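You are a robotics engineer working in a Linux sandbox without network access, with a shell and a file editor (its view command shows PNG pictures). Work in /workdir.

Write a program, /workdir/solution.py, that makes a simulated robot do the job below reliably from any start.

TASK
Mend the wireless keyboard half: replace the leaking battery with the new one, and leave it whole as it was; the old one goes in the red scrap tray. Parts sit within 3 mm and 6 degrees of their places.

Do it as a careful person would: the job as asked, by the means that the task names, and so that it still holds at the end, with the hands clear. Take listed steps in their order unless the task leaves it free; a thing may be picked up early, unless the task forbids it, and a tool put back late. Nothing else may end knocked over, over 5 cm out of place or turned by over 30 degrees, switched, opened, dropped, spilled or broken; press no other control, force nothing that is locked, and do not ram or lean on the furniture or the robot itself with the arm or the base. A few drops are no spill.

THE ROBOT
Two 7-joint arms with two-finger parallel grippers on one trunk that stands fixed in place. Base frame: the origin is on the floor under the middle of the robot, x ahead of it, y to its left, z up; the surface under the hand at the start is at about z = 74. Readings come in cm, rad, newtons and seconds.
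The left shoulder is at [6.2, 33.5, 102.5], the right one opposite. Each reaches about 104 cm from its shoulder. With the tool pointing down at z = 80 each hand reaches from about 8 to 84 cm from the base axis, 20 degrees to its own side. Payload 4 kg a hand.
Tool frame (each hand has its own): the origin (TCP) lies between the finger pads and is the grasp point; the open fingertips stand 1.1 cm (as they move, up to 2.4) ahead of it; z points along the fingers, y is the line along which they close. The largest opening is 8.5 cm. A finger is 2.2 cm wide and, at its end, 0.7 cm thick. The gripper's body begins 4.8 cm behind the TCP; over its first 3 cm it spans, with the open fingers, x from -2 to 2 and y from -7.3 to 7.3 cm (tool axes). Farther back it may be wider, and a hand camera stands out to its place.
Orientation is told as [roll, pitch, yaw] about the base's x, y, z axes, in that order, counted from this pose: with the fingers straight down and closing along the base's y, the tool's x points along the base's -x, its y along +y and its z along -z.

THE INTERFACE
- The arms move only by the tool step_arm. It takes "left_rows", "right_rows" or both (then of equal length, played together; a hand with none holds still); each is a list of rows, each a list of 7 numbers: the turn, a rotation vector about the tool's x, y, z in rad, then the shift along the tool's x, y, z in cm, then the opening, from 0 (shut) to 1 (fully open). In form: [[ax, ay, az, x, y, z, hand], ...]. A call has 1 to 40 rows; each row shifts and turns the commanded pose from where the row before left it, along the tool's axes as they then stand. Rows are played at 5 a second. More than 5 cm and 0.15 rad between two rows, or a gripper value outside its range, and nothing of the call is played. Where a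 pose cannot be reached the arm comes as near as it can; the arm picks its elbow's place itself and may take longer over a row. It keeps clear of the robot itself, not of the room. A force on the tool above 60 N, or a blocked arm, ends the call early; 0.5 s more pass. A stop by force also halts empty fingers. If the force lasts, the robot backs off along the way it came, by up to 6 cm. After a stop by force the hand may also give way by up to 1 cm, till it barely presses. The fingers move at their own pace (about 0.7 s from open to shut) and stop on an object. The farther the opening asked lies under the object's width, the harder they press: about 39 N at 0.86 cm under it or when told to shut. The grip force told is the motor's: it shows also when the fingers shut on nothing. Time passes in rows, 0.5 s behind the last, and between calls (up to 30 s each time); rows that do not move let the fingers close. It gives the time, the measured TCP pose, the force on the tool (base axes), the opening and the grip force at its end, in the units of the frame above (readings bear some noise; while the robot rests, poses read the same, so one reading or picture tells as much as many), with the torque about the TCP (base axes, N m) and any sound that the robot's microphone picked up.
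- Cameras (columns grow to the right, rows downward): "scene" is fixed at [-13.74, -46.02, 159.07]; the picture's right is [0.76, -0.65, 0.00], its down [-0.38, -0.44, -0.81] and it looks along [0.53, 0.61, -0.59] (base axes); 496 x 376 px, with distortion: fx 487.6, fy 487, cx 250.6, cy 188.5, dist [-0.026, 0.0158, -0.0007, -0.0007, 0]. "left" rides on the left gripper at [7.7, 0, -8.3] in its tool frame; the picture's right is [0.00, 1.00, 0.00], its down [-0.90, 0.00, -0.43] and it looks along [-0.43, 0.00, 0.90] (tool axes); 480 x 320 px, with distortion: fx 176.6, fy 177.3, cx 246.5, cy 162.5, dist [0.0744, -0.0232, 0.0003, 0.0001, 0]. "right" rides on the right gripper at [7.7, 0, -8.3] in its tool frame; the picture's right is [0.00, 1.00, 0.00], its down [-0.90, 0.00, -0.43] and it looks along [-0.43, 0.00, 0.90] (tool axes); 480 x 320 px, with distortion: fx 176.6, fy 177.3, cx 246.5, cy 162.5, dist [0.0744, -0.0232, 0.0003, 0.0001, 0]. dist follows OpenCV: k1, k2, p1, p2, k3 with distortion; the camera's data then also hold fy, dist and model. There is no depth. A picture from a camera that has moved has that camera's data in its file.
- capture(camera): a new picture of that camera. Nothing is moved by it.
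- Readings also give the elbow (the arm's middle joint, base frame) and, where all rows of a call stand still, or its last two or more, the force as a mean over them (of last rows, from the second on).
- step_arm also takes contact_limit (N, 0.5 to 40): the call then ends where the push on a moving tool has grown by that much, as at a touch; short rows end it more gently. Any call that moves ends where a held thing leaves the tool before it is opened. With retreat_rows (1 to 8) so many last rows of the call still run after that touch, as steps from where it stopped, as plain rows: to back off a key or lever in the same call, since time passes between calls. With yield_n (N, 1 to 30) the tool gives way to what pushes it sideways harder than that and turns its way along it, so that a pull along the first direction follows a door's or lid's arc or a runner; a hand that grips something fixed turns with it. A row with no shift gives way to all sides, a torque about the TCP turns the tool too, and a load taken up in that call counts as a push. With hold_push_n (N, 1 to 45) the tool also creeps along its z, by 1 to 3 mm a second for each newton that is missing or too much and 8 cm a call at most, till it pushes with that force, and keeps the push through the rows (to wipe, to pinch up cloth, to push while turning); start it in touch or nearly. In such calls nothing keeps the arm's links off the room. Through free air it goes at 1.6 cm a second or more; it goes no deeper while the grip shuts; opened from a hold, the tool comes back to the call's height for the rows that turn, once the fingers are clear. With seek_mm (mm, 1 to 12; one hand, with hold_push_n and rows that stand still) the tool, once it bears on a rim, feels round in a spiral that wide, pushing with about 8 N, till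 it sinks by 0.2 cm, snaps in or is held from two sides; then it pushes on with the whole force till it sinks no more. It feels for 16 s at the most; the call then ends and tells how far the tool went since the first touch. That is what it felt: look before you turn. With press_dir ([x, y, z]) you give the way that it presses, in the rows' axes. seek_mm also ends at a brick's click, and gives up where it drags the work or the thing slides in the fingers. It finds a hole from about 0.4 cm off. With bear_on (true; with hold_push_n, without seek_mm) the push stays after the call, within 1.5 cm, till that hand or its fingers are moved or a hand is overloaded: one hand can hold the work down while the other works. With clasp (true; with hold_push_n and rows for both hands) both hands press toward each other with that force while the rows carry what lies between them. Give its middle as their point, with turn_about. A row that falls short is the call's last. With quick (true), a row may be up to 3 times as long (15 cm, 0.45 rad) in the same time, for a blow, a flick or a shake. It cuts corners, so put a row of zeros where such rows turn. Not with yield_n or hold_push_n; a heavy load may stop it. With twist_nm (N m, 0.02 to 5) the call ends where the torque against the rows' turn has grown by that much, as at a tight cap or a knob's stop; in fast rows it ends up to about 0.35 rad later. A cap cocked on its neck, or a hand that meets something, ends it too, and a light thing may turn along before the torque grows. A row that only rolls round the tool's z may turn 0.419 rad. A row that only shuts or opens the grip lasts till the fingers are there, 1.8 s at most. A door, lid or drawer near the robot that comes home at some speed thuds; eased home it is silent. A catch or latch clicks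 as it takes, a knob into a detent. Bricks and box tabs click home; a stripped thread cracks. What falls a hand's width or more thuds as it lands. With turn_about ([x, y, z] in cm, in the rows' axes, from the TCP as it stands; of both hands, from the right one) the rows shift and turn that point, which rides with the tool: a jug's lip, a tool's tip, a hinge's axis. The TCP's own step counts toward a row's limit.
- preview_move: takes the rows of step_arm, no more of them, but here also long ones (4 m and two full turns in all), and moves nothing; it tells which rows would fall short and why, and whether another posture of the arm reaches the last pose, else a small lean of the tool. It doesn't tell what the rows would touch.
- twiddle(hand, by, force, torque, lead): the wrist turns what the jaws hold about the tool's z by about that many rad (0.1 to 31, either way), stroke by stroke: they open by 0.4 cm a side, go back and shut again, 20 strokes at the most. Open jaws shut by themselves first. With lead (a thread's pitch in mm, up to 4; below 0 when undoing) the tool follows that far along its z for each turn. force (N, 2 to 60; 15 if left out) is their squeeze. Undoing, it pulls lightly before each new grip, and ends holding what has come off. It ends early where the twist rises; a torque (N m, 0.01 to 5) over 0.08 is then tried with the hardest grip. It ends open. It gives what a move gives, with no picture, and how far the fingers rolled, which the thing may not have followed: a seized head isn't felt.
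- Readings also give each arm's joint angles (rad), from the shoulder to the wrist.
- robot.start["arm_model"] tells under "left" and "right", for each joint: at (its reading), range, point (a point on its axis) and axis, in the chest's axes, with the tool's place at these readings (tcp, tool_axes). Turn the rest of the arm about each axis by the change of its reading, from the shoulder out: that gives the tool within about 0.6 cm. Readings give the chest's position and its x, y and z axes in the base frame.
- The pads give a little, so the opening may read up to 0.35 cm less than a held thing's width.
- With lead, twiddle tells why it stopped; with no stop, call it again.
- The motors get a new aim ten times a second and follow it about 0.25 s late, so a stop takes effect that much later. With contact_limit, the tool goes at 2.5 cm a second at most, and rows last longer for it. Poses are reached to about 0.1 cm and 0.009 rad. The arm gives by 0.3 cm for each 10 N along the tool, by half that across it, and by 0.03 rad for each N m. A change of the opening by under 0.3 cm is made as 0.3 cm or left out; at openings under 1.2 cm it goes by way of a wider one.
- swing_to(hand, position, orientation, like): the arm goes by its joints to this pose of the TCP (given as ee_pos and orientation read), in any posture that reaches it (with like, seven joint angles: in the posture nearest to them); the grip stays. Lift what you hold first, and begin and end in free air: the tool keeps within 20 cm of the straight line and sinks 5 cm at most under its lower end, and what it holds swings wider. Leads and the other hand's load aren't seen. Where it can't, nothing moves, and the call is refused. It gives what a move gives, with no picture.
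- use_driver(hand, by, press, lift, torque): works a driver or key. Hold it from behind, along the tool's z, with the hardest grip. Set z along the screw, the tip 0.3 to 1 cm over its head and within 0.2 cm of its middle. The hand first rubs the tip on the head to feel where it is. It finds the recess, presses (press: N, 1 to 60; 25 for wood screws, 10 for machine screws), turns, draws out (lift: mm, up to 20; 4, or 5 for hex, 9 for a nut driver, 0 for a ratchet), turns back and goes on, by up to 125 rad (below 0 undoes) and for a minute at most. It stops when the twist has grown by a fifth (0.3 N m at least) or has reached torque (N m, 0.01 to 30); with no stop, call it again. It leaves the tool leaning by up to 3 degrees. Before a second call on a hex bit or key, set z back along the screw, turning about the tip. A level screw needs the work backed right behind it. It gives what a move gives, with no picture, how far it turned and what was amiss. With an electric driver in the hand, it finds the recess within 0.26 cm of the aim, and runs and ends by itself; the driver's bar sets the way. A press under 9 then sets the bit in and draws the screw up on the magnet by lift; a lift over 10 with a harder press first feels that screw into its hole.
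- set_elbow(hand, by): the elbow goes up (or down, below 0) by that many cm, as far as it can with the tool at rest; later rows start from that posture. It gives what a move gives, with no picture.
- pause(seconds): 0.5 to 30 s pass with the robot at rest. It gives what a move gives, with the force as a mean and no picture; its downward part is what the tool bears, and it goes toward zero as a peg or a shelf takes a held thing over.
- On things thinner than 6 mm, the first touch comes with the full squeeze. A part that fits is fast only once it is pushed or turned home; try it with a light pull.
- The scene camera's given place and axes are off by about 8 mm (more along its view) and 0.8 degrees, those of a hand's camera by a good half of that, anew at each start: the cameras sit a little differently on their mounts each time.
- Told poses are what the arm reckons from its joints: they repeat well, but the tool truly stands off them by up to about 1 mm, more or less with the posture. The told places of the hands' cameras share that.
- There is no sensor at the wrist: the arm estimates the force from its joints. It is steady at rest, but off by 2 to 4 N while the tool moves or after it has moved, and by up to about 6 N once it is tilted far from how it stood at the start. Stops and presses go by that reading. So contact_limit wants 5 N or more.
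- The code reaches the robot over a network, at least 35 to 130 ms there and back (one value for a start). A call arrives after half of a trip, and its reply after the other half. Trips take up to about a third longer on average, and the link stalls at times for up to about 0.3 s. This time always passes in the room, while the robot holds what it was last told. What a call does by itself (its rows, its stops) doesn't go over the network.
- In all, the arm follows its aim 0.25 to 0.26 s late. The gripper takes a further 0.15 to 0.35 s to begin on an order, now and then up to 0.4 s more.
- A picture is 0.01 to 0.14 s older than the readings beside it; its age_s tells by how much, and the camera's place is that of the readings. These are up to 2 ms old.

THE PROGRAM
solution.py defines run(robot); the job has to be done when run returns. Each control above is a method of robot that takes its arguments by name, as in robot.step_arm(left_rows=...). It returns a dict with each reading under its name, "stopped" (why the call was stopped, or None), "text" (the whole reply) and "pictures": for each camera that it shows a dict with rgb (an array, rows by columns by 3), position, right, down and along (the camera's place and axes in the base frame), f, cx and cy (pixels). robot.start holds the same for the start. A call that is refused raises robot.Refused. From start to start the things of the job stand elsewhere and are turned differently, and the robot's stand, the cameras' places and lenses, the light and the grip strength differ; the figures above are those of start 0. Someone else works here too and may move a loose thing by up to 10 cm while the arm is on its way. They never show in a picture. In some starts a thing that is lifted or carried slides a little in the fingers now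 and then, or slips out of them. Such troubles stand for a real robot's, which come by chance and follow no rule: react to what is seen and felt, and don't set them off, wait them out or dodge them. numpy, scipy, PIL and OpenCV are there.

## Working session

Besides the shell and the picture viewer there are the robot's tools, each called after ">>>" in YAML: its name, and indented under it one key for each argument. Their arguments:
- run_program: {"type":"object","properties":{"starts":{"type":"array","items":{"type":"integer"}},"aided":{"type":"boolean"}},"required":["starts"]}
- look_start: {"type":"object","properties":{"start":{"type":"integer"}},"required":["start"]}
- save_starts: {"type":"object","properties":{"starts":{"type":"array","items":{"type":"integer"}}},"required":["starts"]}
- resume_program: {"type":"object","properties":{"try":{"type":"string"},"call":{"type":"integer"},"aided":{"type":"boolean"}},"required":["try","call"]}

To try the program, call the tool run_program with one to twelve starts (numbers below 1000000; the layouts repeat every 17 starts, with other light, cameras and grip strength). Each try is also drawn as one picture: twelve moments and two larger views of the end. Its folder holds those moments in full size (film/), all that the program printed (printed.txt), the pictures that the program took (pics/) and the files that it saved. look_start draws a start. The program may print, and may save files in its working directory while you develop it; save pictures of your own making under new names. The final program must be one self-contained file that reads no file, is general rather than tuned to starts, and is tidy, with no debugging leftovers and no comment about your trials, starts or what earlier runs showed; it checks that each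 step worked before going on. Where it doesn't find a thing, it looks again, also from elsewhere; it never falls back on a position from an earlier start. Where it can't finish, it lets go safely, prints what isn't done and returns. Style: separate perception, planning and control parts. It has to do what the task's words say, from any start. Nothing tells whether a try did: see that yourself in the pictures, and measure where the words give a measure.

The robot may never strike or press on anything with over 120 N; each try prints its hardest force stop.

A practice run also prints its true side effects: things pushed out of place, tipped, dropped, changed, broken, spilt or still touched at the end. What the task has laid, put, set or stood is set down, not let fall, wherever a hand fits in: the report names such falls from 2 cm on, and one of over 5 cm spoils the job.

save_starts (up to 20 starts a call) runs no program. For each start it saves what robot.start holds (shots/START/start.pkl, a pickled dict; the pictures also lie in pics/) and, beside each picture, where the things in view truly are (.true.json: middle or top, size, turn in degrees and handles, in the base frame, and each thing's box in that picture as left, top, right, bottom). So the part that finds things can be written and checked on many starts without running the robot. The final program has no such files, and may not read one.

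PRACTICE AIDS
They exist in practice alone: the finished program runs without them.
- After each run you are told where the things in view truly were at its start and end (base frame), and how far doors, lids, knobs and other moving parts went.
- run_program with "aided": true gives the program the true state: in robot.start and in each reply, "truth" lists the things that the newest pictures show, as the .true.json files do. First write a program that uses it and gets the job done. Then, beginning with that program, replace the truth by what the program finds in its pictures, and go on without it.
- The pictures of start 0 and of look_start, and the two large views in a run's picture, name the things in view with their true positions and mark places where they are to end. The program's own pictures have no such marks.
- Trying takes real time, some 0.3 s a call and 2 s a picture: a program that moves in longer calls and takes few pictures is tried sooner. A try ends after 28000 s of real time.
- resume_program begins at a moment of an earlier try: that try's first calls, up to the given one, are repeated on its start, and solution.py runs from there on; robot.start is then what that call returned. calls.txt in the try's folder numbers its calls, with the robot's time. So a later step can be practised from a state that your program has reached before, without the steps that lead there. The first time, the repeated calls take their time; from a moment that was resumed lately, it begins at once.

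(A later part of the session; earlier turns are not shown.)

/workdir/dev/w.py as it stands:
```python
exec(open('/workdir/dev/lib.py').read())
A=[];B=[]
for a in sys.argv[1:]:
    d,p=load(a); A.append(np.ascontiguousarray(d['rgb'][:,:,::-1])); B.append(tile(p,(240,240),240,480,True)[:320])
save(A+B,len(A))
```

>>> run_program:
  starts: [5]
  aided: true

```text
start 5: the program ran to its end; ended at 159 s after 82 calls; force stops 0; side effects: none; picture: runs/014_start5/film.png
truly, at the start (base frame, cm): wireless keyboard half middle [73.5, -9.3, 75.5], turned -143.0 degrees; new battery middle [88.2, -10.7, 74.5], turned 175.0 degrees; controller guard middle [69.0, -12.7, 77.1], turned -143.0 degrees; red scrap tray top [74.7, -26.9, 74.4], turned 40.0 degrees; macro pad board middle [49.4, -38.0, 76.4], turned -134.0 degrees; board rest middle [52.7, -41.4, 74.7], turned -135.0 degrees; four-key switch plate middle [56.0, -44.7, 75.7], turned -136.0 degrees; macro pad base middle [40.7, -58.3, 75.7], turned -135.0 degrees; macro pad leaflet middle [55.3, -70.1, 87.3], turned -135.0 degrees; red scrap tray middle [74.7, -26.9, 75.2], turned 40.0 degrees
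truly, at the end (base frame, cm): wireless keyboard half middle [73.5, -9.3, 75.5], turned -143.0 degrees; new battery middle [88.3, -10.8, 74.5], turned 174.0 degrees; controller board middle [65.7, -29.4, 74.7], turned -143.0 degrees; controller guard middle [63.0, -19.7, 75.4], turned -143.0 degrees; leaking battery middle [74.0, -26.3, 74.9], turned -140.0 degrees; red scrap tray top [74.7, -26.9, 74.4], turned 40.0 degrees; battery leaflet middle [95.9, -28.7, 87.3], turned -135.0 degrees; red scrap tray middle [74.7, -26.9, 75.2], turned 40.0 degrees
Stopped: there is no free place for the new battery. Not done: put the new battery in; click the controller board back on; click the guard back on.
```

```bash
cd /workdir; sed -n '/STEP new/,$p' runs/014_start5/log.txt | cut -c1-170 | uniq | head -32; python3 dev/w.py 0:14 16:24 10:49 11:31
```

```text
 67   102 STEP new kb
 67   102   grasp new lean 35 across False final False
 68   104      step_arm travel/rise/move [73.8, -26.1, 82.58] -50 F [-0.5, -0.1, -1.3] w 4.28 q5,7 [0.66 1.88]  
 69   106      step_arm pick/travel/follow [80.68, -18.4, 82.6] -29 F [-1.9, -1.8, 0.2] w 4.28 q5,7 [0.82 2.08]  
 70   108      step_arm pick/travel/follow [87.61, -10.69, 82.7] -6 F [-1.2, -1.8, 0.2] w 4.28 q5,7 [1.06 2.21]  
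 71   110      step_arm bring/pick/set_opening [87.56, -10.73, 82.76] -6 F [-1.1, -1.5, 0.5] w 5.68 q5,7 [1.06 2.21]  
 72   110 CHECK new tray False   False
 72   110   see new err [ 0.01  0.01  0.09  0.07  0.05 -0.43] tilt 0  0.1s
 72   110   grasp new lean 35 across False final False
 73   113      step_arm bring/pick/move [87.59, -10.63, 78.07] -6 F [-0.9, -0.6, 1.1] w 5.68 q5,7 [1.09 2.15]  
 74   113 CHECK new tray False   False
 74   113   see new err [-0.05  0.02  0.09 -0.07  0.07 -0.59] tilt 0  0.1s
 75   114      step_arm bring/pick/move [87.67, -10.69, 76.86] -6 F [0.4, -0.7, 1.0] w 5.68 q5,7 [1.09 2.15]  
 76   117      step_arm bring/pick/set_opening [87.65, -10.66, 76.95] -6 F [0.5, -0.5, 1.0] w 4.4 q5,7 [1.09 2.15]  
 77   119      step_arm pick/rise/move [87.71, -10.67, 80.89] -6 F [-1.2, -0.6, -0.2] w 4.4 q5,7 [1.06 2.2 ]  
 78   119 !! hold unmeasured new [ 0.  0.  0.  0.  0. -0.] err [-0.   -0.06  0.13 -0.07  0.07  0.3 ] tilt 0  
 78   119 !! Setback there is no free place for the new battery
 78   119 !! Unfinished there is no free place for the new battery
 78   119 !! Setback there is no free place for the new battery
 79   155      step_arm run/withdraw/move [87.77, -10.72, 76.93] -6 F [-0.9, -0.1, 2.6] w 4.4 q5,7 [1.08 2.15] stopped in row 24 (right hand): the force on the tool chang
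 80   156      step_arm withdraw/let_go/set_opening [87.77, -10.72, 76.93] -6 F [-0.8, -0.1, 2.0] w 5.68 q5,7 [1.08 2.15]  
 81   158      step_arm let_go/rise/move [87.74, -10.67, 78.39] -6 F [0.7, -0.6, -0.1] w 5.68 q5,7 [1.07 2.17]  
 82   159      step_arm withdraw/rise/move [87.76, -10.68, 90.13] -6 F [-0.6, -0.4, -0.1] w 5.68 q5,7 [0.97 2.33]  
 82   159 END cpu 115
```

View /workdir/dev/m.png

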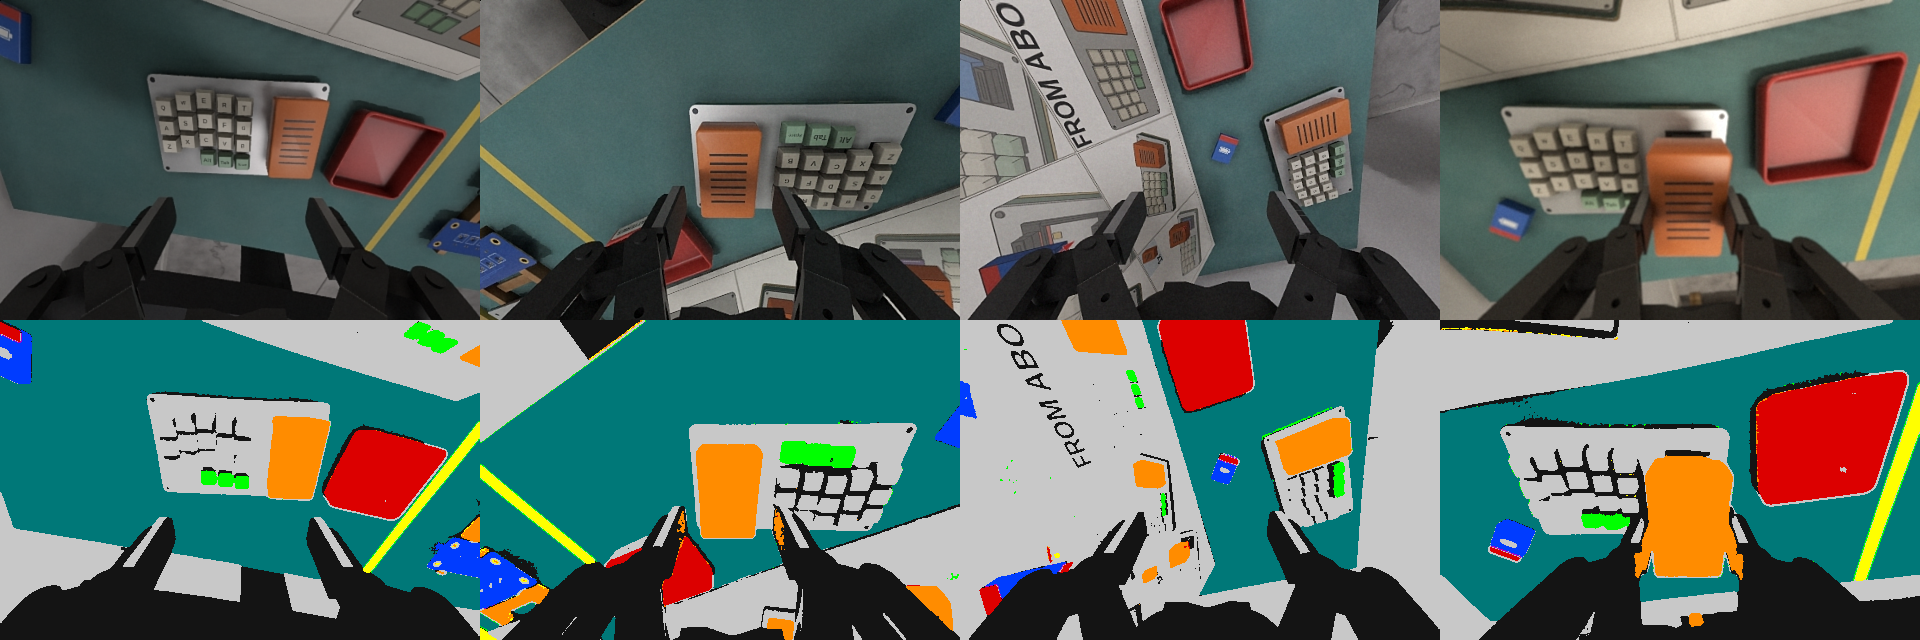

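```bash
cd /workdir && wc -l dev/src/*.py dev/wrap.py && cat dev/src/10_geometry.py dev/src/20_shapes.py
```

```text
  112 dev/src/10_geometry.py
  166 dev/src/20_shapes.py
  397 dev/src/30_perception.py
  305 dev/src/40_planning.py
  109 dev/src/50_control.py
  311 dev/src/60_job.py
   71 dev/wrap.py
 1471 total
"""Replace the leaking battery of a wireless keyboard half.

One arm does the job under its own hand camera: guard off, controller board off,
old battery into the scrap tray, new battery in, board and guard back till they click.

Parts of this file: geometry, shapes, perception, planning, control, the job.
Lengths are in cm, angles in rad, and a pose is a 4 x 4 matrix.
"""
import itertools
from dataclasses import dataclass
from typing import NamedTuple

import cv2
import numpy as np
from numpy.linalg import inv, norm
from scipy.optimize import least_squares
from scipy.spatial.transform import Rotation


class Setback(Exception):
    """A step went wrong in a way that another attempt may mend."""


class Unfinished(Exception):
    """The job cannot be carried on."""


# =============================================================================
# Geometry
# =============================================================================

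UP = np.array([0.0, 0.0, 1.0])
FINGERS_DOWN = np.diag([-1.0, 1.0, -1.0, 1.0])


def pose(position=(0, 0, 0), turn=(0, 0, 0)):
    """A pose from a position and a rotation vector, or a stack from stacks of them."""
    position, turn = np.broadcast_arrays(position, turn)
    result = np.zeros(position.shape[:-1] + (4, 4))
    result[..., :3, :3] = Rotation.from_rotvec(np.array(turn, float)).as_matrix()
    result[..., :3, 3] = position
    result[..., 3, 3] = 1
    return result


def yawed(angle):
    return pose(turn=(0, 0, angle))


def raised(place, by):
    return pose((0, 0, by)) @ place


def apply(place, points):
    return np.asarray(points) @ place[:3, :3].T + place[:3, 3]


def offset(origin, place):
    """Shift and rotation vector of one pose in the axes of another, as six numbers."""
    relative = inv(origin) @ place
    return np.r_[relative[:3, 3], Rotation.from_matrix(relative[:3, :3]).as_rotvec()]


def near(first, second, distance, angle):
    apart = offset(first, second)
    return norm(apart[:3]) < distance and norm(apart[3:]) < angle


def wrapped(angle):
    return (angle + np.pi) % (2 * np.pi) - np.pi


def lean_and_yaw(place):
    """Split an orientation into a yaw followed by a lean about a level axis."""
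    axis = np.cross(UP, place[:3, 2])
    lean = axis * np.arctan2(norm(axis), place[2, 2]) / max(norm(axis), 1e-9)
    upright = pose(turn=-lean) @ place
    return lean, np.arctan2(upright[1, 0], upright[0, 0])


def block(x0, x1, y0, y1, z0, z1):
    """A box as its lowest and its highest corner."""
    return np.sort([[x0, y0, z0], [x1, y1, z1]], axis=0).astype(np.float32)


def block_points(box, spacing):
    """A grid of points through a box, corners included."""
    axes = [np.linspace(low, high, 2 + int((high - low) / spacing)) for low, high in box.T]
    return np.stack(np.meshgrid(*axes), axis=-1).reshape(-1, 3)


def block_distance(box, points):
    """Distance of points from a box, below zero inside it."""
    beyond = np.maximum(box[0] - points, points - box[1])
    return norm(np.maximum(beyond, 0), axis=-1) + np.minimum(beyond.max(axis=-1), 0)


def cast(boxes, places, eye, rays):
    """Where rays first meet boxes at each of many places: distance (inf if never), x and y there."""
    back = inv(places).astype(np.float32)
    origin = (back[:, :3, :3] @ eye.astype(np.float32) + back[:, :3, 3])[:, :, None]
    heading = back[:, :3, :3] @ rays.T.astype(np.float32)
    slowness = 1 / np.where(heading == 0, np.float32(1e-9), heading)
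    distance = np.full((len(places), len(rays)), np.inf, np.float32)
    for low, high in boxes:
        first, second = (low[:, None] - origin) * slowness, (high[:, None] - origin) * slowness
        enter, leave = np.minimum(first, second).max(axis=1), np.maximum(first, second).min(axis=1)
        distance = np.where((0 < enter) & (enter < leave) & (enter < distance), enter, distance)
    met = origin[:, :2] + heading[:, :2] * np.minimum(distance, 1e3)[:, None]
    return distance, met[:, 0], met[:, 1]


# =============================================================================
# Shapes: what the things and the hand look like
# =============================================================================
# A thing's origin is the middle of its foot. Its y points to the battery's red
# end, the board's chip and the keyboard's red mark.

MAT, ORANGE, RED, BLUE, PURPLE, GREEN, YELLOW, LIGHT, DARK = (1 << bit for bit in range(9))

# Kinds of edge: a colour step, a blurred one, a thin stripe, and the two that count only
# as silhouette: the top of a side turned away from the camera and the foot of one facing it.
STEP, BLURRED, STRIPE, RIM, FOOT = range(5)

# Weights of red, green and blue that make a feature brighter than what lies round it.
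PALE, BLACK = (1, 0, 0), (-0.6, -0.3, -0.1)
ORANGE_TINT, RED_TINT, BLUE_TINT, PURPLE_TINT = (1, -0.3, -0.7), (1, -0.7, -0.3), (-0.3, -0.7, 1), (0.4, -1, 0.6)


class Patch(NamedTuple):
    """An area of a thing as seen from above; later patches cover earlier ones."""
    area: tuple
    colours: int
    tolerated: int
    least_share: float
    weight: float = 1.0


@dataclass(frozen=True, eq=False)
class Shape:
    name: str
    size: tuple
    boxes: list
    patches: list
    cues: tuple              # colours at which a search for it begins
    edges: np.ndarray        # rows of point, outward direction, tint and kind
    seat: float = 0.0        # height of its foot when it sits in the keyboard
    grip: float = 0.0        # height of the fingertips over its foot when it is held
    symmetry: int = 1
    clicks: bool = False


def outline(x0, x1, y0, y1, z, tint, kind=STEP, sides="WESN", spacing=0.2, trim=0.2):
    """Edge samples along the sides of a rectangle (W, E at x0, x1; S, N at y0, y1)."""
    def along(low, high):
        count = max(1, round((high - low - 2 * trim) / spacing))
        return low + trim + (np.arange(count) + 0.5) / count * (high - low - 2 * trim)

    samples = {"W": [(x0, y, z, -1, 0) for y in along(y0, y1)],
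               "E": [(x1, y, z, 1, 0) for y in along(y0, y1)],
               "S": [(x, y0, z, 0, -1) for x in along(x0, x1)],
               "N": [(x, y1, z, 0, 1) for x in along(x0, x1)]}
    return [(*sample, 0, *tint, kind) for side in sides for sample in samples[side]]


def stripe(half_length, y, z, tint):
    """Edge samples of a thin stripe across a thing, and of its two ends."""
    return (outline(-half_length, half_length, y, y, z, tint, STRIPE, "N")
            + outline(-half_length, half_length, y, y, z, tint, STEP, "WE"))


def dot(x, y, z, radius, tint):
    ways = [(np.cos(angle), np.sin(angle)) for angle in np.arange(10) * np.pi / 5]
    return [(x + radius * dx, y + radius * dy, z, dx, dy, 0, *tint, STEP) for dx, dy in ways]


SEAT_X = 5.6
TRAY_FLOOR = 0.4
TRAY_HALF_WIDTH = 4.1

KEYBOARD = Shape(
    "keyboard", (17.6, 10.4, 3.1),
    boxes=[block(-8.8, 8.8, -5.2, 5.2, 0, 1.7), block(-8, 1.35, -2.4, 4.2, 1.7, 3.1),
           block(-4.2, 1.35, -4.3, -2.4, 1.7, 3.1),
           block(4.25, 6.95, -3.3, -2.7, 1.7, 3), block(4.25, 6.95, 2.7, 3.3, 1.7, 3)],
    patches=[Patch((-9, 9, -6, 6), LIGHT, DARK | GREEN | YELLOW | ORANGE, 0.45),
             Patch((-4.3, 1.4, -4.4, -2.3), GREEN, LIGHT | DARK | MAT, 0.05, 2),
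             Patch((3.7, 7.5, -3.5, 3.5), DARK | ORANGE | PURPLE | BLUE | RED | YELLOW, LIGHT, 0.2, 2)],
    cues=(GREEN, LIGHT),
    edges=np.vstack([outline(-8.81, 8.81, -5.21, 5.21, 1.7, PALE, spacing=0.4, trim=0.9)]
                    + [dot(x, y, 1.71, 0.2, BLACK) for x in (-8.3, 8.3) for y in (-4.7, 4.7)]))

GUARD = Shape(
    "guard", (4.6, 7.8, 2.8),
    boxes=[block(-2.3, 2.3, -3.9, 3.9, 0, 2.75)],
    patches=[Patch((-3, 3, -4, 4), ORANGE, RED, 0.7)],
    cues=(ORANGE,),
    edges=np.vstack([outline(-2.25, 2.25, -3.85, 3.85, 2.75, ORANGE_TINT, RIM, spacing=0.4, trim=0.5)]
                    + [stripe(1.4, 0.7 * slot, 2.8, BLACK) for slot in range(-3, 4)]),
    seat=1.7, grip=0.95, symmetry=2, clicks=True)

BOARD = Shape(
    "controller board", (3.0, 6.6, 1.35),
    boxes=[block(-1.5, 1.5, -3.3, 3.3, 0.5, 0.66), block(-1.5, 1.5, -2.2, 0.8, 0.66, 1.35)],
    patches=[Patch((-2, 2, -4, 0), PURPLE, LIGHT | BLUE, 0.25, 3),
             Patch((-2, 2, 0, 4), PURPLE, LIGHT | BLUE | DARK, 0.15, 3),
             Patch((-2, 2, -2.21, 0.81), DARK, LIGHT, 0.0),
             Patch((-0.72, 0.72, 1.23, 2.67), LIGHT | DARK, 0, 0.4, 2)],
    cues=(PURPLE,),
    edges=np.vstack([outline(-1.5, 1.5, -3.3, -2.2, 0.66, PURPLE_TINT, RIM, "WES"),
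                     outline(-1.5, 1.5, 0.8, 3.3, 0.66, PURPLE_TINT, RIM, "WEN"),
                     outline(-1.5, 1.5, -3.3, 3.3, 0.5, PURPLE_TINT, FOOT, "SN"),
                     outline(-0.72, 0.72, 1.23, 2.67, 0.7, PALE, spacing=0.15),
                     stripe(1.0, -3.0, 0.68, PALE), stripe(1.0, 3.0, 0.68, PALE)]),
    seat=2.6, grip=0.33, clicks=True)

RED_BAND = Patch((-1.49, 1.49, 1.3, 2.19), RED, PURPLE | DARK | LIGHT, 0.3, 2)
RED_BAND_EDGES = outline(-1.5, 1.5, 1.3, 2.2, 1.1, RED_TINT)

NEW_BATTERY = Shape(
    "new battery", (3.0, 4.4, 1.1),
    boxes=[block(-1.5, 1.5, -2.2, 2.2, 0, 1.1)],
    patches=[Patch((-2, 2, -3, 3), BLUE, 0, 0.55), RED_BAND, Patch((-0.9, 1.1, -0.5, 0.5), BLUE | LIGHT | DARK, 0, 0.7)],
    cues=(BLUE,),
    edges=np.vstack([outline(-1.5, 1.5, -2.2, 1.3, 1.1, BLUE_TINT, RIM, "WES"), RED_BAND_EDGES,
                     outline(-1.5, 1.5, -2.2, 2.2, 0, BLUE_TINT, FOOT, spacing=0.4),
                     outline(-0.8, 0.8, -0.42, 0.42, 1.1, PALE, BLURRED, "SN")]),
    seat=1.7, grip=0.38)

OLD_BATTERY = Shape(
    "leaking battery", (3.0, 4.4, 1.1),
    boxes=NEW_BATTERY.boxes,
    patches=[Patch((-2, 2, -3, 3), LIGHT | DARK | ORANGE | YELLOW, 0, 0.4), RED_BAND,
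             Patch((-1.3, 1.3, -2.1, 0.3), ORANGE | YELLOW, LIGHT | DARK, 0.2, 2)],
    cues=(YELLOW | ORANGE, RED),
    edges=np.array(RED_BAND_EDGES),
    seat=1.7, grip=0.38)

TRAY = Shape(
    "scrap tray", (9.0, 9.0, 2.4),
    boxes=[block(-4.5, 4.5, -4.5, 4.5, 0, TRAY_FLOOR)]
    + [block(side * TRAY_HALF_WIDTH, side * 4.5, -4.5, 4.5, 0, 2.4) for side in (-1, 1)]
    + [block(-4.5, 4.5, side * TRAY_HALF_WIDTH, side * 4.5, 0, 2.4) for side in (-1, 1)],
    patches=[Patch((-5, 5, -5, 5), RED, DARK | LIGHT, 0.55)],
    cues=(RED,),
    edges=np.array(outline(-4.5, 4.5, -4.5, 4.5, 2.4, RED_TINT, RIM, spacing=0.5, trim=1.0)),
    symmetry=4)

PARTS = (GUARD, BOARD, OLD_BATTERY, NEW_BATTERY)

FULL_OPENING = 8.5
PAD_HALF_WIDTH = 1.1


def fingertip(width):
    """How far the fingertips stand ahead of the TCP at this opening."""
    return np.sqrt(5.75 ** 2 - (width / 2 - 0.55) ** 2) - 3.3


def finger_boxes(width):
    """Fingertips, pads and linkage in the tool's axes."""
    tip, inner, pad = fingertip(width), width / 2, PAD_HALF_WIDTH
    return [box for side in (-1, 1) for box in (
        block(-pad, pad, side * inner, side * (inner + 0.7), tip - 0.6, tip),
        block(-pad, pad, side * inner, side * (inner + 1.4), tip - 3.75, tip - 0.6),
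        block(-0.8, 0.8, side * inner, side * (inner + 2.2), tip - 3.75, tip - 2.4),
        block(-2, 2, side * (inner - 0.3), side * (inner + 3.2), -4.8, tip - 3.6),
        block(-2, 2, side * inner, side * (6.2 + 0.15 * width), -9, -3),
        block(-3.7, 3.7, 0, side * 3.7, -9, -6))]


def wrist_boxes():
    """Hand camera, the housings behind it and the wrist, in the tool's axes."""
    return [block(0, 9.8, -1.4, 1.4, -11.4, -7.8), block(0, 8.1, -4.5, 4.5, -17, -13.5),
            block(-5.4, 0, -1.7, 1.7, -12, -8.5), block(-3.5, 3.5, -3.5, 3.5, -26, -9),
            block(-5.5, 5.5, -5.5, 5.5, -35, -24)]
```

```bash
cd /workdir && cat dev/src/30_perception.py
```

```text
# =============================================================================
# Perception
# =============================================================================

TOLD_LEVEL = 74.0        # the table's height as the robot's description gives it
LEAFLET_SLOPE = 0.72     # the leaflets lean back by this much for each cm of height
CELL_WIDTH = 52.0        # from the wall to the yellow line

# Colour, lowest and highest hue, least saturation.
HUES = ((RED, 335, 370, 0.28), (ORANGE, 10, 38, 0.25), (YELLOW, 38, 75, 0.25), (GREEN, 95, 158, 0.1),
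        (MAT, 158, 205, 0.15), (BLUE, 208, 245, 0.28), (PURPLE, 248, 310, 0.2))

# For each kind of edge, its filter across the edge, in half pixels from the inside out.
SHARP = (0, 0, 0, 0, 0.4, 0.6, 0, -0.6, -0.4, 0, 0, 0, 0)
EDGE_FILTERS = np.array([SHARP, np.array([1, 2, 3, 3, 2, 1, 0, -1, -2, -3, -3, -2, -1]) / 12,
                         (0, 0, 0, -0.5, 0, 0.25, 0.5, 0.25, 0, -0.5, 0, 0, 0), SHARP, SHARP])

# How far a pose may be off: shifts along and turns about the thing's own axes.
LYING = np.array([1, 1, 0.02, 0.004, 0.004, 0.3])
STANDING = np.array([1, 1, 0.7, 0.012, 0.012, 0.2])
ANYHOW = np.array([1, 1, 2, 0.15, 0.15, 0.3])


def white_balance(rgb):
    """Gains that make the palest fifth of a picture grey."""
    pixels = cv2.blur(rgb, (5, 5)).reshape(-1, 3).astype(float)
    pixels = pixels[pixels.max(axis=1) < 245]
    paleness = pixels.min(axis=1)
    white = np.median(pixels[paleness >= np.percentile(paleness, 80)], axis=0)
    return (white.mean() / white).astype(np.float32)


class Picture:
    """One picture with its camera's geometry and a colour class for each pixel."""

    def __init__(self, data, gains, mount=np.eye(4), hand=None):
        self.told = pose(data["position"])
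        self.told[:3, :3] = Rotation.from_matrix(np.transpose([data["right"], data["down"], data["along"]])).as_matrix()
        self.mount = mount   # the camera's true pose in the axes of its told one
        self.hand = [] if hand is None else [hand]
        self.lens = np.array([[data["f"], 0, data["cx"]], [0, data.get("fy", data["f"]), data["cy"]], [0, 0, 1]])
        self.distortion = np.array(data.get("dist", np.zeros(5)), float)
        rgb = cv2.GaussianBlur(np.float32(data["rgb"]), (0, 0), 0.6) * gains
        self.rgb = rgb / np.float32(np.percentile(rgb.max(axis=2), 70))
        hue, saturation, value = cv2.split(cv2.cvtColor(self.rgb, cv2.COLOR_RGB2HSV))
        self.colours = np.where(value < 0.55, DARK, LIGHT)
        for colour, low, high, least in HUES:
            self.colours[((hue - low) % 360 < high - low) & (saturation > least) & (saturation * value > 0.08)] = colour
        self.extent = np.array(value.shape[::-1])

    @property
    def camera(self):
        return self.told @ self.mount

    @property
    def eye(self):
        return self.camera[:3, 3]

    def project(self, points):
        local = apply(inv(self.camera), points)
        x, y = np.moveaxis(local[..., :2] / np.maximum(local[..., 2:], 1e-2), -1, 0)
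        k1, k2, p1, p2, k3 = self.distortion
        r2 = np.minimum(x * x + y * y, 3.5)
        radial = 1 + r2 * (k1 + r2 * (k2 + r2 * k3)) + np.clip(2 * p1 * y + 2 * p2 * x, -0.1, 0.1)
        return np.stack([x * radial + p2 * r2, y * radial + p1 * r2], axis=-1) @ self.lens[:2, :2] + self.lens[:2, 2]

    def rays(self, pixels):
        flat = cv2.undistortPoints(np.array(pixels, float).reshape(-1, 1, 2), self.lens, self.distortion)[:, 0]
        rays = np.c_[flat, np.ones(len(flat))] @ self.camera[:3, :3].T
        return rays / norm(rays, axis=1, keepdims=True)

    def shows(self, pixels, border=0):
        return ((pixels >= border) & (pixels <= self.extent - 1 - border)).all(axis=-1)

    def colours_at(self, pixels):
        """The colour class of each pixel, 0 outside the picture."""
        column, row = np.moveaxis(np.clip(np.rint(pixels), 0, self.extent - 1).astype(int), -1, 0)
        return self.colours[row, column] * self.shows(pixels)

    def free_sight(self, rays, solids):
        """How far each ray gets before the hand or one of the solids stops it."""
        reach = np.full(len(rays), 1e3)
        for place, boxes in solids + self.hand:
            reach = np.minimum(reach, cast(boxes, place[None], self.eye, rays)[0][0])
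        return reach


class Bench:
    """The mat with the wall at its left end and the leaflets leaning at its back.

    Its frame lies in the front corner at the wall: x runs to the back, y into the wall.
    """
    PITCH = 0.4

    def __init__(self, pictures, level):
        self.level = level
        self.grid = np.stack(np.meshgrid(np.arange(5, 125, self.PITCH), np.arange(-95, 95, self.PITCH), [level],
                                         indexing="ij"), axis=-1)[:, :, 0]
        self.bare = np.zeros(self.grid.shape[:2], bool)
        for picture in pictures:
            self.add(picture)
        mat = self.grid[self.bare]
        if len(mat) * self.PITCH ** 2 < 400:
            raise Setback("the mat is not in view")
        turn = yawed(max(np.radians(np.arange(-75, 75, 0.5)), key=lambda angle: self._straightness(mat, angle)))
        local = apply(inv(turn), mat)
        self.frame = turn @ pose((np.percentile(local[:, 0], 0.2), np.percentile(local[:, 1], 99.8), level))
        local = apply(inv(self.frame), mat)
        lanes = [local[abs(local[:, 1] + share * CELL_WIDTH) < 0.5, 0] for share in np.linspace(0.25, 0.8, 29)]
        self.depth = np.percentile([lane.max(initial=0) for lane in lanes], 65)
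        if self.depth < KEYBOARD.size[0]:
            raise Setback("too little of the mat is in view")

    @staticmethod
    def _straightness(mat, angle):
        """How much of the mat lines the front and the left edge if the bench is turned so."""
        x, y, _ = apply(yawed(-angle), mat).T
        front, left = np.percentile(x, 0.1), np.percentile(y, 99.9)
        return (front > 12) * (np.sum(x < front + 1.5) + np.sum(y > left - 1.5))

    def add(self, picture):
        """Note where this picture shows bare mat."""
        seen = picture.colours_at(picture.project(self.grid)) == MAT
        self.bare |= cv2.morphologyEx(np.uint8(seen), cv2.MORPH_OPEN, np.ones((3, 3))) > 0

    def cells(self, points):
        """Indices into the grid of the cells under these points."""
        cell = np.rint((points[..., :2] - self.grid[0, 0, :2]) / self.PITCH).astype(int)
        return tuple(np.moveaxis(np.clip(cell, 0, np.array(self.bare.shape) - 1), -1, 0))

    def holds(self, points):
        """Whether points lie over the mat and in front of wall and leaflets, give or take a camera's error."""
        x, y, _ = np.moveaxis(apply(inv(self.frame), points), -1, 0)
        return np.all((x > -4) & (y > -CELL_WIDTH - 25) & (self.room(points) > -2))

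    def room(self, points):
        """Distance of points from the wall and the leaflets."""
        x, y, z = np.moveaxis(apply(inv(self.frame), points), -1, 0)
        return np.minimum(-y, (self.depth + LEAFLET_SLOPE * z - x) / np.hypot(1, LEAFLET_SLOPE))

    def over(self, along, height):
        """A point over the middle line of the mat; along is 0 at the wall, 1 at the yellow line."""
        return apply(self.frame, (self.depth / 2, -along * CELL_WIDTH, height))


class Window:
    """A grid of pixels round a point, against which poses of a shape are scored by colour."""

    def __init__(self, picture, shape, centre, radius, solids):
        self.shape, self.eye = shape, picture.eye
        rim = [(radius * np.cos(angle), radius * np.sin(angle), z)
               for angle in np.arange(12) * np.pi / 6 for z in (0, shape.size[2])]
        rim = np.clip(picture.project(centre + rim), -0.3 * picture.extent, 1.3 * picture.extent)
        axes = np.linspace(rim.min(axis=0), rim.max(axis=0), 44).T
        pixels = np.rint(np.stack(np.meshgrid(*axes), axis=-1).reshape(-1, 2))
        self.rays = picture.rays(pixels)
        self.sight = picture.free_sight(self.rays, solids) * picture.shows(pixels)
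        colours = picture.colours_at(pixels)
        self.right = np.array([colours & patch.colours > 0 for patch in shape.patches])
        self.wrong = np.array([colours & (patch.colours | patch.tolerated) == 0 for patch in shape.patches])
        weights = np.array([[patch.weight] for patch in shape.patches])
        self.gain = np.vstack([self.right * weights - self.wrong, np.zeros(len(pixels))])

    def _paint(self, places):
        """The patch that each pixel would show (-1 for none), and the pixels that the shape covers."""
        distance, x, y = cast(self.shape.boxes, places, self.eye, self.rays)
        shown = np.full(distance.shape, -1)
        visible = distance < self.sight + 0.15
        for number, patch in enumerate(self.shape.patches):
            x0, x1, y0, y1 = patch.area
            shown[visible & (x0 <= x) & (x <= x1) & (y0 <= y) & (y <= y1)] = number
        return shown, np.isfinite(distance)

    def scores(self, places):
        return self.gain[self._paint(places)[0], np.arange(len(self.rays))].sum(axis=1)

    def verdict(self, place):
        """How well the picture bears a pose out: None if it is hidden, 0 if refuted, up to 1."""
        (shown,), (covered,) = self._paint(place[None])
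        if np.sum(shown >= 0) < max(30, 0.4 * covered.sum()):
            return None
        inside = shown == np.arange(len(self.right))[:, None]
        total, right, wrong = inside.sum(axis=1), (inside & self.right).sum(axis=1), (inside & self.wrong).sum(axis=1)
        wanting = (total > 15) & (right < total * [patch.least_share for patch in self.shape.patches])
        if wanting.any() or wrong.sum() > 0.22 * total.sum():
            return 0.0
        return (right.sum() - wrong.sum()) / total.sum()

    def climb(self, places, freedom, scales):
        """Evolve poses toward the best score. Height varies along the line of sight."""
        random = np.random.default_rng(0)
        height = places[0, 2, 3]
        for scale in scales:
            best = places[np.argsort(-self.scores(places), kind="stable")[:8]]
            parents = np.repeat(best, 10, axis=0)
            change = random.normal(size=(len(parents), 6)) * np.where(freedom > 0.025, freedom, 0) * scale
            children = parents @ pose(change[:, :3] * (1, 1, 0), change[:, 3:] * (2, 2, 1))
            sight = self.eye - children[:, :3, 3]
            children[:, :3, 3] += sight / sight[:, 2:] * change[:, 2:3]
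            plausible = (abs(children[:, 2, 3] - height) < 2.3 * freedom[2] + 0.1) & (children[:, 2, 2] > 0.75)
            places = np.concatenate([best, children[plausible]])
        return places[np.argmax(self.scores(places))]


def match_edges(picture, edges, place, radius):
    """Seek each edge sample along its normal: the pixels found, the normals and their trust."""
    points, outward = apply(place, edges[:, :3]), edges[:, 3:6] @ place[:3, :3].T
    pixels = picture.project(points)
    along = picture.project(points + 0.05 * np.cross(place[:3, 2], outward)) - pixels
    along /= norm(along, axis=1, keepdims=True) + 1e-12
    normal = np.c_[-along[:, 1], along[:, 0]]
    steps = np.arange(-radius - 3.5, radius + 3.6, 0.5)
    profile = 0
    for aside in (-0.8, 0, 0.8):
        probes = np.float32((pixels + aside * along)[:, None] + steps[:, None] * normal[:, None])
        colours = cv2.remap(picture.rgb, probes, None, cv2.INTER_CUBIC, borderMode=cv2.BORDER_REPLICATE)
        profile = profile + (colours * edges[:, None, 6:9]).sum(axis=2) / 3
    windows = np.lib.stride_tricks.sliding_window_view(profile, EDGE_FILTERS.shape[1], axis=1)
    response = np.einsum("nsk,nk->ns", windows, EDGE_FILTERS[edges[:, 9].astype(int)])
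    before, at, after, steps = response[:, :-2], response[:, 1:-1], response[:, 2:], steps[7:-7]
    merit = at * (at >= before) * (at >= after) * np.exp(-(steps / radius) ** 2)
    best = np.arange(len(edges)), merit.argmax(axis=1)
    bend = np.minimum(before[best] - 2 * at[best] + after[best], -1e-9)
    shift = steps[best[1]] + np.clip(0.25 * (before[best] - after[best]) / bend, -0.25, 0.25)
    return pixels + shift[:, None] * normal, normal, (merit[best] > 0.015) * np.minimum(at[best] / 0.12, 1)


def fit_edges(picture, shape, start, freedom, solids, expected=None):
    """Refine a pose to a fraction of a pixel; freedom tells how far it may be from the expected one."""
    place, expected = start, start if expected is None else expected
    points = apply(place, shape.edges[:, :3] + (0, 0, 0.06))
    outward = shape.edges[:, 3:6] @ place[:3, :3].T
    sight = points - picture.eye
    usable = shape.edges[:, 9] != np.where((sight * outward).sum(axis=1) > 0, FOOT, RIM)
    usable &= picture.shows(picture.project(points), border=5)
    for side in (-0.15, 0.15):
        rays = sight + side * outward
        length = norm(rays, axis=1)
        usable &= picture.free_sight(rays / length[:, None], solids + [(place, shape.boxes)]) > length - 0.15
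    edges = shape.edges[usable]
    if len(edges) < 8:
        return place
    nudges = pose(1e-3 * np.eye(6)[:, :3], 1e-3 * np.eye(6)[:, 3:])
    for radius in (6, 4, 2, 1.5) if shape is KEYBOARD else (3, 2, 1.5):
        found, normal, trust = match_edges(picture, edges, place, radius)

        def misses(candidate):
            apart = ((picture.project(apply(candidate, edges[:, :3])) - found) * normal).sum(axis=1)
            return np.r_[apart, 0.4 * offset(expected, candidate) / freedom]

        for _ in range(4):
            miss = misses(place)
            slope = np.array([misses(place @ nudge) - miss for nudge in nudges]).T / 1e-3
            weight = np.r_[trust / (1 + (miss[:-6] / (0.25 * radius)) ** 2), np.ones(6)]
            change = -np.linalg.solve(slope.T @ (slope * weight[:, None]), slope.T @ (miss * weight))
            place = place @ pose(change[:3], change[3:])
    return place


def follow(picture, shape, expected, freedom, solids):
    """Fit a thing near where it is expected: its pose and the verdict on that."""
    window = Window(picture, shape, expected[:3, 3], norm(shape.size[:2]) / 2 + 0.8, solids)
    if window.verdict(expected) is None:
        return expected, None
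    rough = window.climb(expected[None], freedom, (0.5, 0.35, 0.25, 0.15, 0.1, 0.06))
    place = fit_edges(picture, shape, rough, freedom, solids, expected)
    return place, window.verdict(place)


def cue_points(picture, shape, bench):
    """Points on the bench under blobs of the thing's colours and of no more than its size."""
    found = []
    for cue in shape.cues:
        mask = cv2.morphologyEx(np.uint8(picture.colours & cue > 0), cv2.MORPH_OPEN, np.ones((2, 2)))
        _, _, stats, centres = cv2.connectedComponentsWithStats(mask)
        for blob in np.flatnonzero(stats[1:, cv2.CC_STAT_AREA] >= 10) + 1:
            ray = picture.rays(centres[blob])[0]
            distance = (bench.level + 0.8 * shape.size[2] - picture.eye[2]) / min(ray[2], -0.05)
            point = np.r_[(picture.eye + distance * ray)[:2], bench.level]
            area = stats[blob, cv2.CC_STAT_AREA] * (distance / picture.lens[0, 0]) ** 2 * (ray @ picture.camera[:3, 2]) ** 3
            if bench.holds(point) and 0.01 < area / (shape.size[0] * shape.size[1]) < 2.5:
                found.append((area, point))
    return [point for _, point in sorted(found, key=lambda entry: -entry[0])[:6]]


def search(picture, shape, bench, freedom, solids):
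    """Seek a thing anywhere on the bench: its pose, or None."""
    random = np.random.default_rng(0)
    best, best_verdict = None, 0.0
    for point in cue_points(picture, shape, bench):
        window = Window(picture, shape, point, 0.85 * norm(shape.size[:2]), solids)
        guesses = (pose(point, random.uniform(-np.pi, np.pi, (400, 1)) * UP)
                   @ pose(random.uniform(-0.42, 0.42, (400, 3)) * shape.size * (1, 1, 0)))
        rough = window.climb(guesses, freedom, (1, 1, 0.7, 0.7, 0.5))
        turned = [window.climb((rough @ yawed(quarter * np.pi / 2))[None], freedom, (0.7, 0.5, 0.3, 0.2))
                  for quarter in range(4 // shape.symmetry)]
        place, verdict = follow(picture, shape, turned[np.argmax(window.scores(np.array(turned)))], freedom, solids)
        if verdict and verdict > best_verdict and bench.holds(apply(place, block_points(shape.boxes[0], np.inf))):
            best, best_verdict = place, verdict
    return best


def calibrate(pictures, sightings):
    """Find the camera's true mount from the keyboard's apparent poses in several pictures.

    Returns the mount and the keyboard's pose, which also gives the height of the table.
    """
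    if len(pictures) < 3:
        raise Setback("the keyboard was seen too seldom")
    relative = [inv(picture.camera) @ sighting for picture, sighting in zip(pictures, sightings)]

    def unpack(x):
        return pose(x[:3], x[3:6]), sightings[0] @ pose(x[6:9], x[9:])

    def scatter(x):
        mount, keyboard = unpack(x)
        return np.array([offset(keyboard, picture.told @ mount @ seen) for picture, seen in zip(pictures, relative)])

    def misses(x):
        keyboard = unpack(x)[1]
        return np.r_[(scatter(x) / (0.03, 0.03, 0.06, 0.006, 0.006, 0.002)).ravel(), x[:3] / 0.8, x[3:6] / 0.015,
                     keyboard[:2, 2] / 0.003, (keyboard[2, 3] - TOLD_LEVEL) / 0.15]

    solution = least_squares(misses, np.zeros(12)).x
    if norm(scatter(solution)[:, :3], axis=1).max() > 0.3:
        raise Setback("the views of the keyboard do not agree")
    return unpack(solution)


class World:
    """What is known of the bench and of where the things are."""

    def __init__(self, bench):
        self.bench = bench
        self.places = {}
        self.seated = [OLD_BATTERY, BOARD, GUARD]   # parts in the keyboard, lowest first
        self.tumbled = set()                        # parts that may lie askew or on other things

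    def solids(self, *without):
        return [(place, shape.boxes) for shape, place in self.places.items() if shape not in without]

    def seat(self, part):
        return self.places[KEYBOARD] @ pose((SEAT_X, 0, part.seat))

    def record(self, shape, place):
        """Note a pose; of a symmetric thing's equal poses, the one nearest to its last."""
        if shape in self.places:
            twins = [place @ yawed(2 * np.pi * turn / shape.symmetry) for turn in range(shape.symmetry)]
            place = min(twins, key=lambda twin: norm(offset(self.places[shape], twin)[3:]))
        self.places[shape] = place
        if shape is KEYBOARD:
            self.places.update({part: self.seat(part) for part in self.seated})

    def levelled(self, place, height=0.0):
        return pose((*place[:2, 3], self.bench.level + height), lean_and_yaw(place)[1] * UP)

    def lies_in(self, part, host):
        """Whether a part lies on its seat in the keyboard, in the tray, or (with no host) on the mat."""
        place = self.places[part]
        if host is KEYBOARD:
            apart = offset(self.seat(part), place)
            return norm(apart[:2]) < 0.25 and abs(apart[2]) < 0.3 and norm(apart[3:5]) < 0.12 and abs(apart[5]) < 0.08
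        if host is TRAY:
            corners = apply(inv(self.places[TRAY]) @ place, block_points(part.boxes[0], np.inf))
            return abs(corners[:, :2]).max() < TRAY_HALF_WIDTH + 0.3 and corners[:, 2].max() < TRAY.size[2]
        return place[2, 3] < self.bench.level + 0.3

    def locate(self, picture, shape):
        """Find a thing in a picture, where it was or anywhere else, and note its pose."""
        solids = self.solids(shape)
        freedom = ANYHOW if shape in self.tumbled else STANDING if shape is KEYBOARD else LYING
        place = None
        if shape in self.places:
            expected = self.places[shape]
            if shape not in self.tumbled:
                expected = self.levelled(expected, TRAY_FLOOR * (shape in PARTS and self.lies_in(shape, TRAY)))
            fitted, verdict = follow(picture, shape, expected, freedom, solids)
            if verdict and near(expected, fitted, 0.7, 0.3):
                place = fitted
        if place is None:
            if shape is KEYBOARD:
                solids = self.solids(shape, *self.seated)
            place = search(picture, shape, self.bench, freedom, solids)
        if place is not None:
            self.record(shape, place)
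        return place is not None

    def review(self, picture, *without):
        """Seek again whatever this picture shows to be gone from its place."""
        self.bench.add(picture)
        for shape in [shape for shape in self.places if shape not in (*without, *self.seated)]:
            place = self.places[shape]
            window = Window(picture, shape, place[:3, 3], norm(shape.size[:2]) / 2, self.solids(shape))
            if window.verdict(place) == 0:
                self.locate(picture, shape)
```

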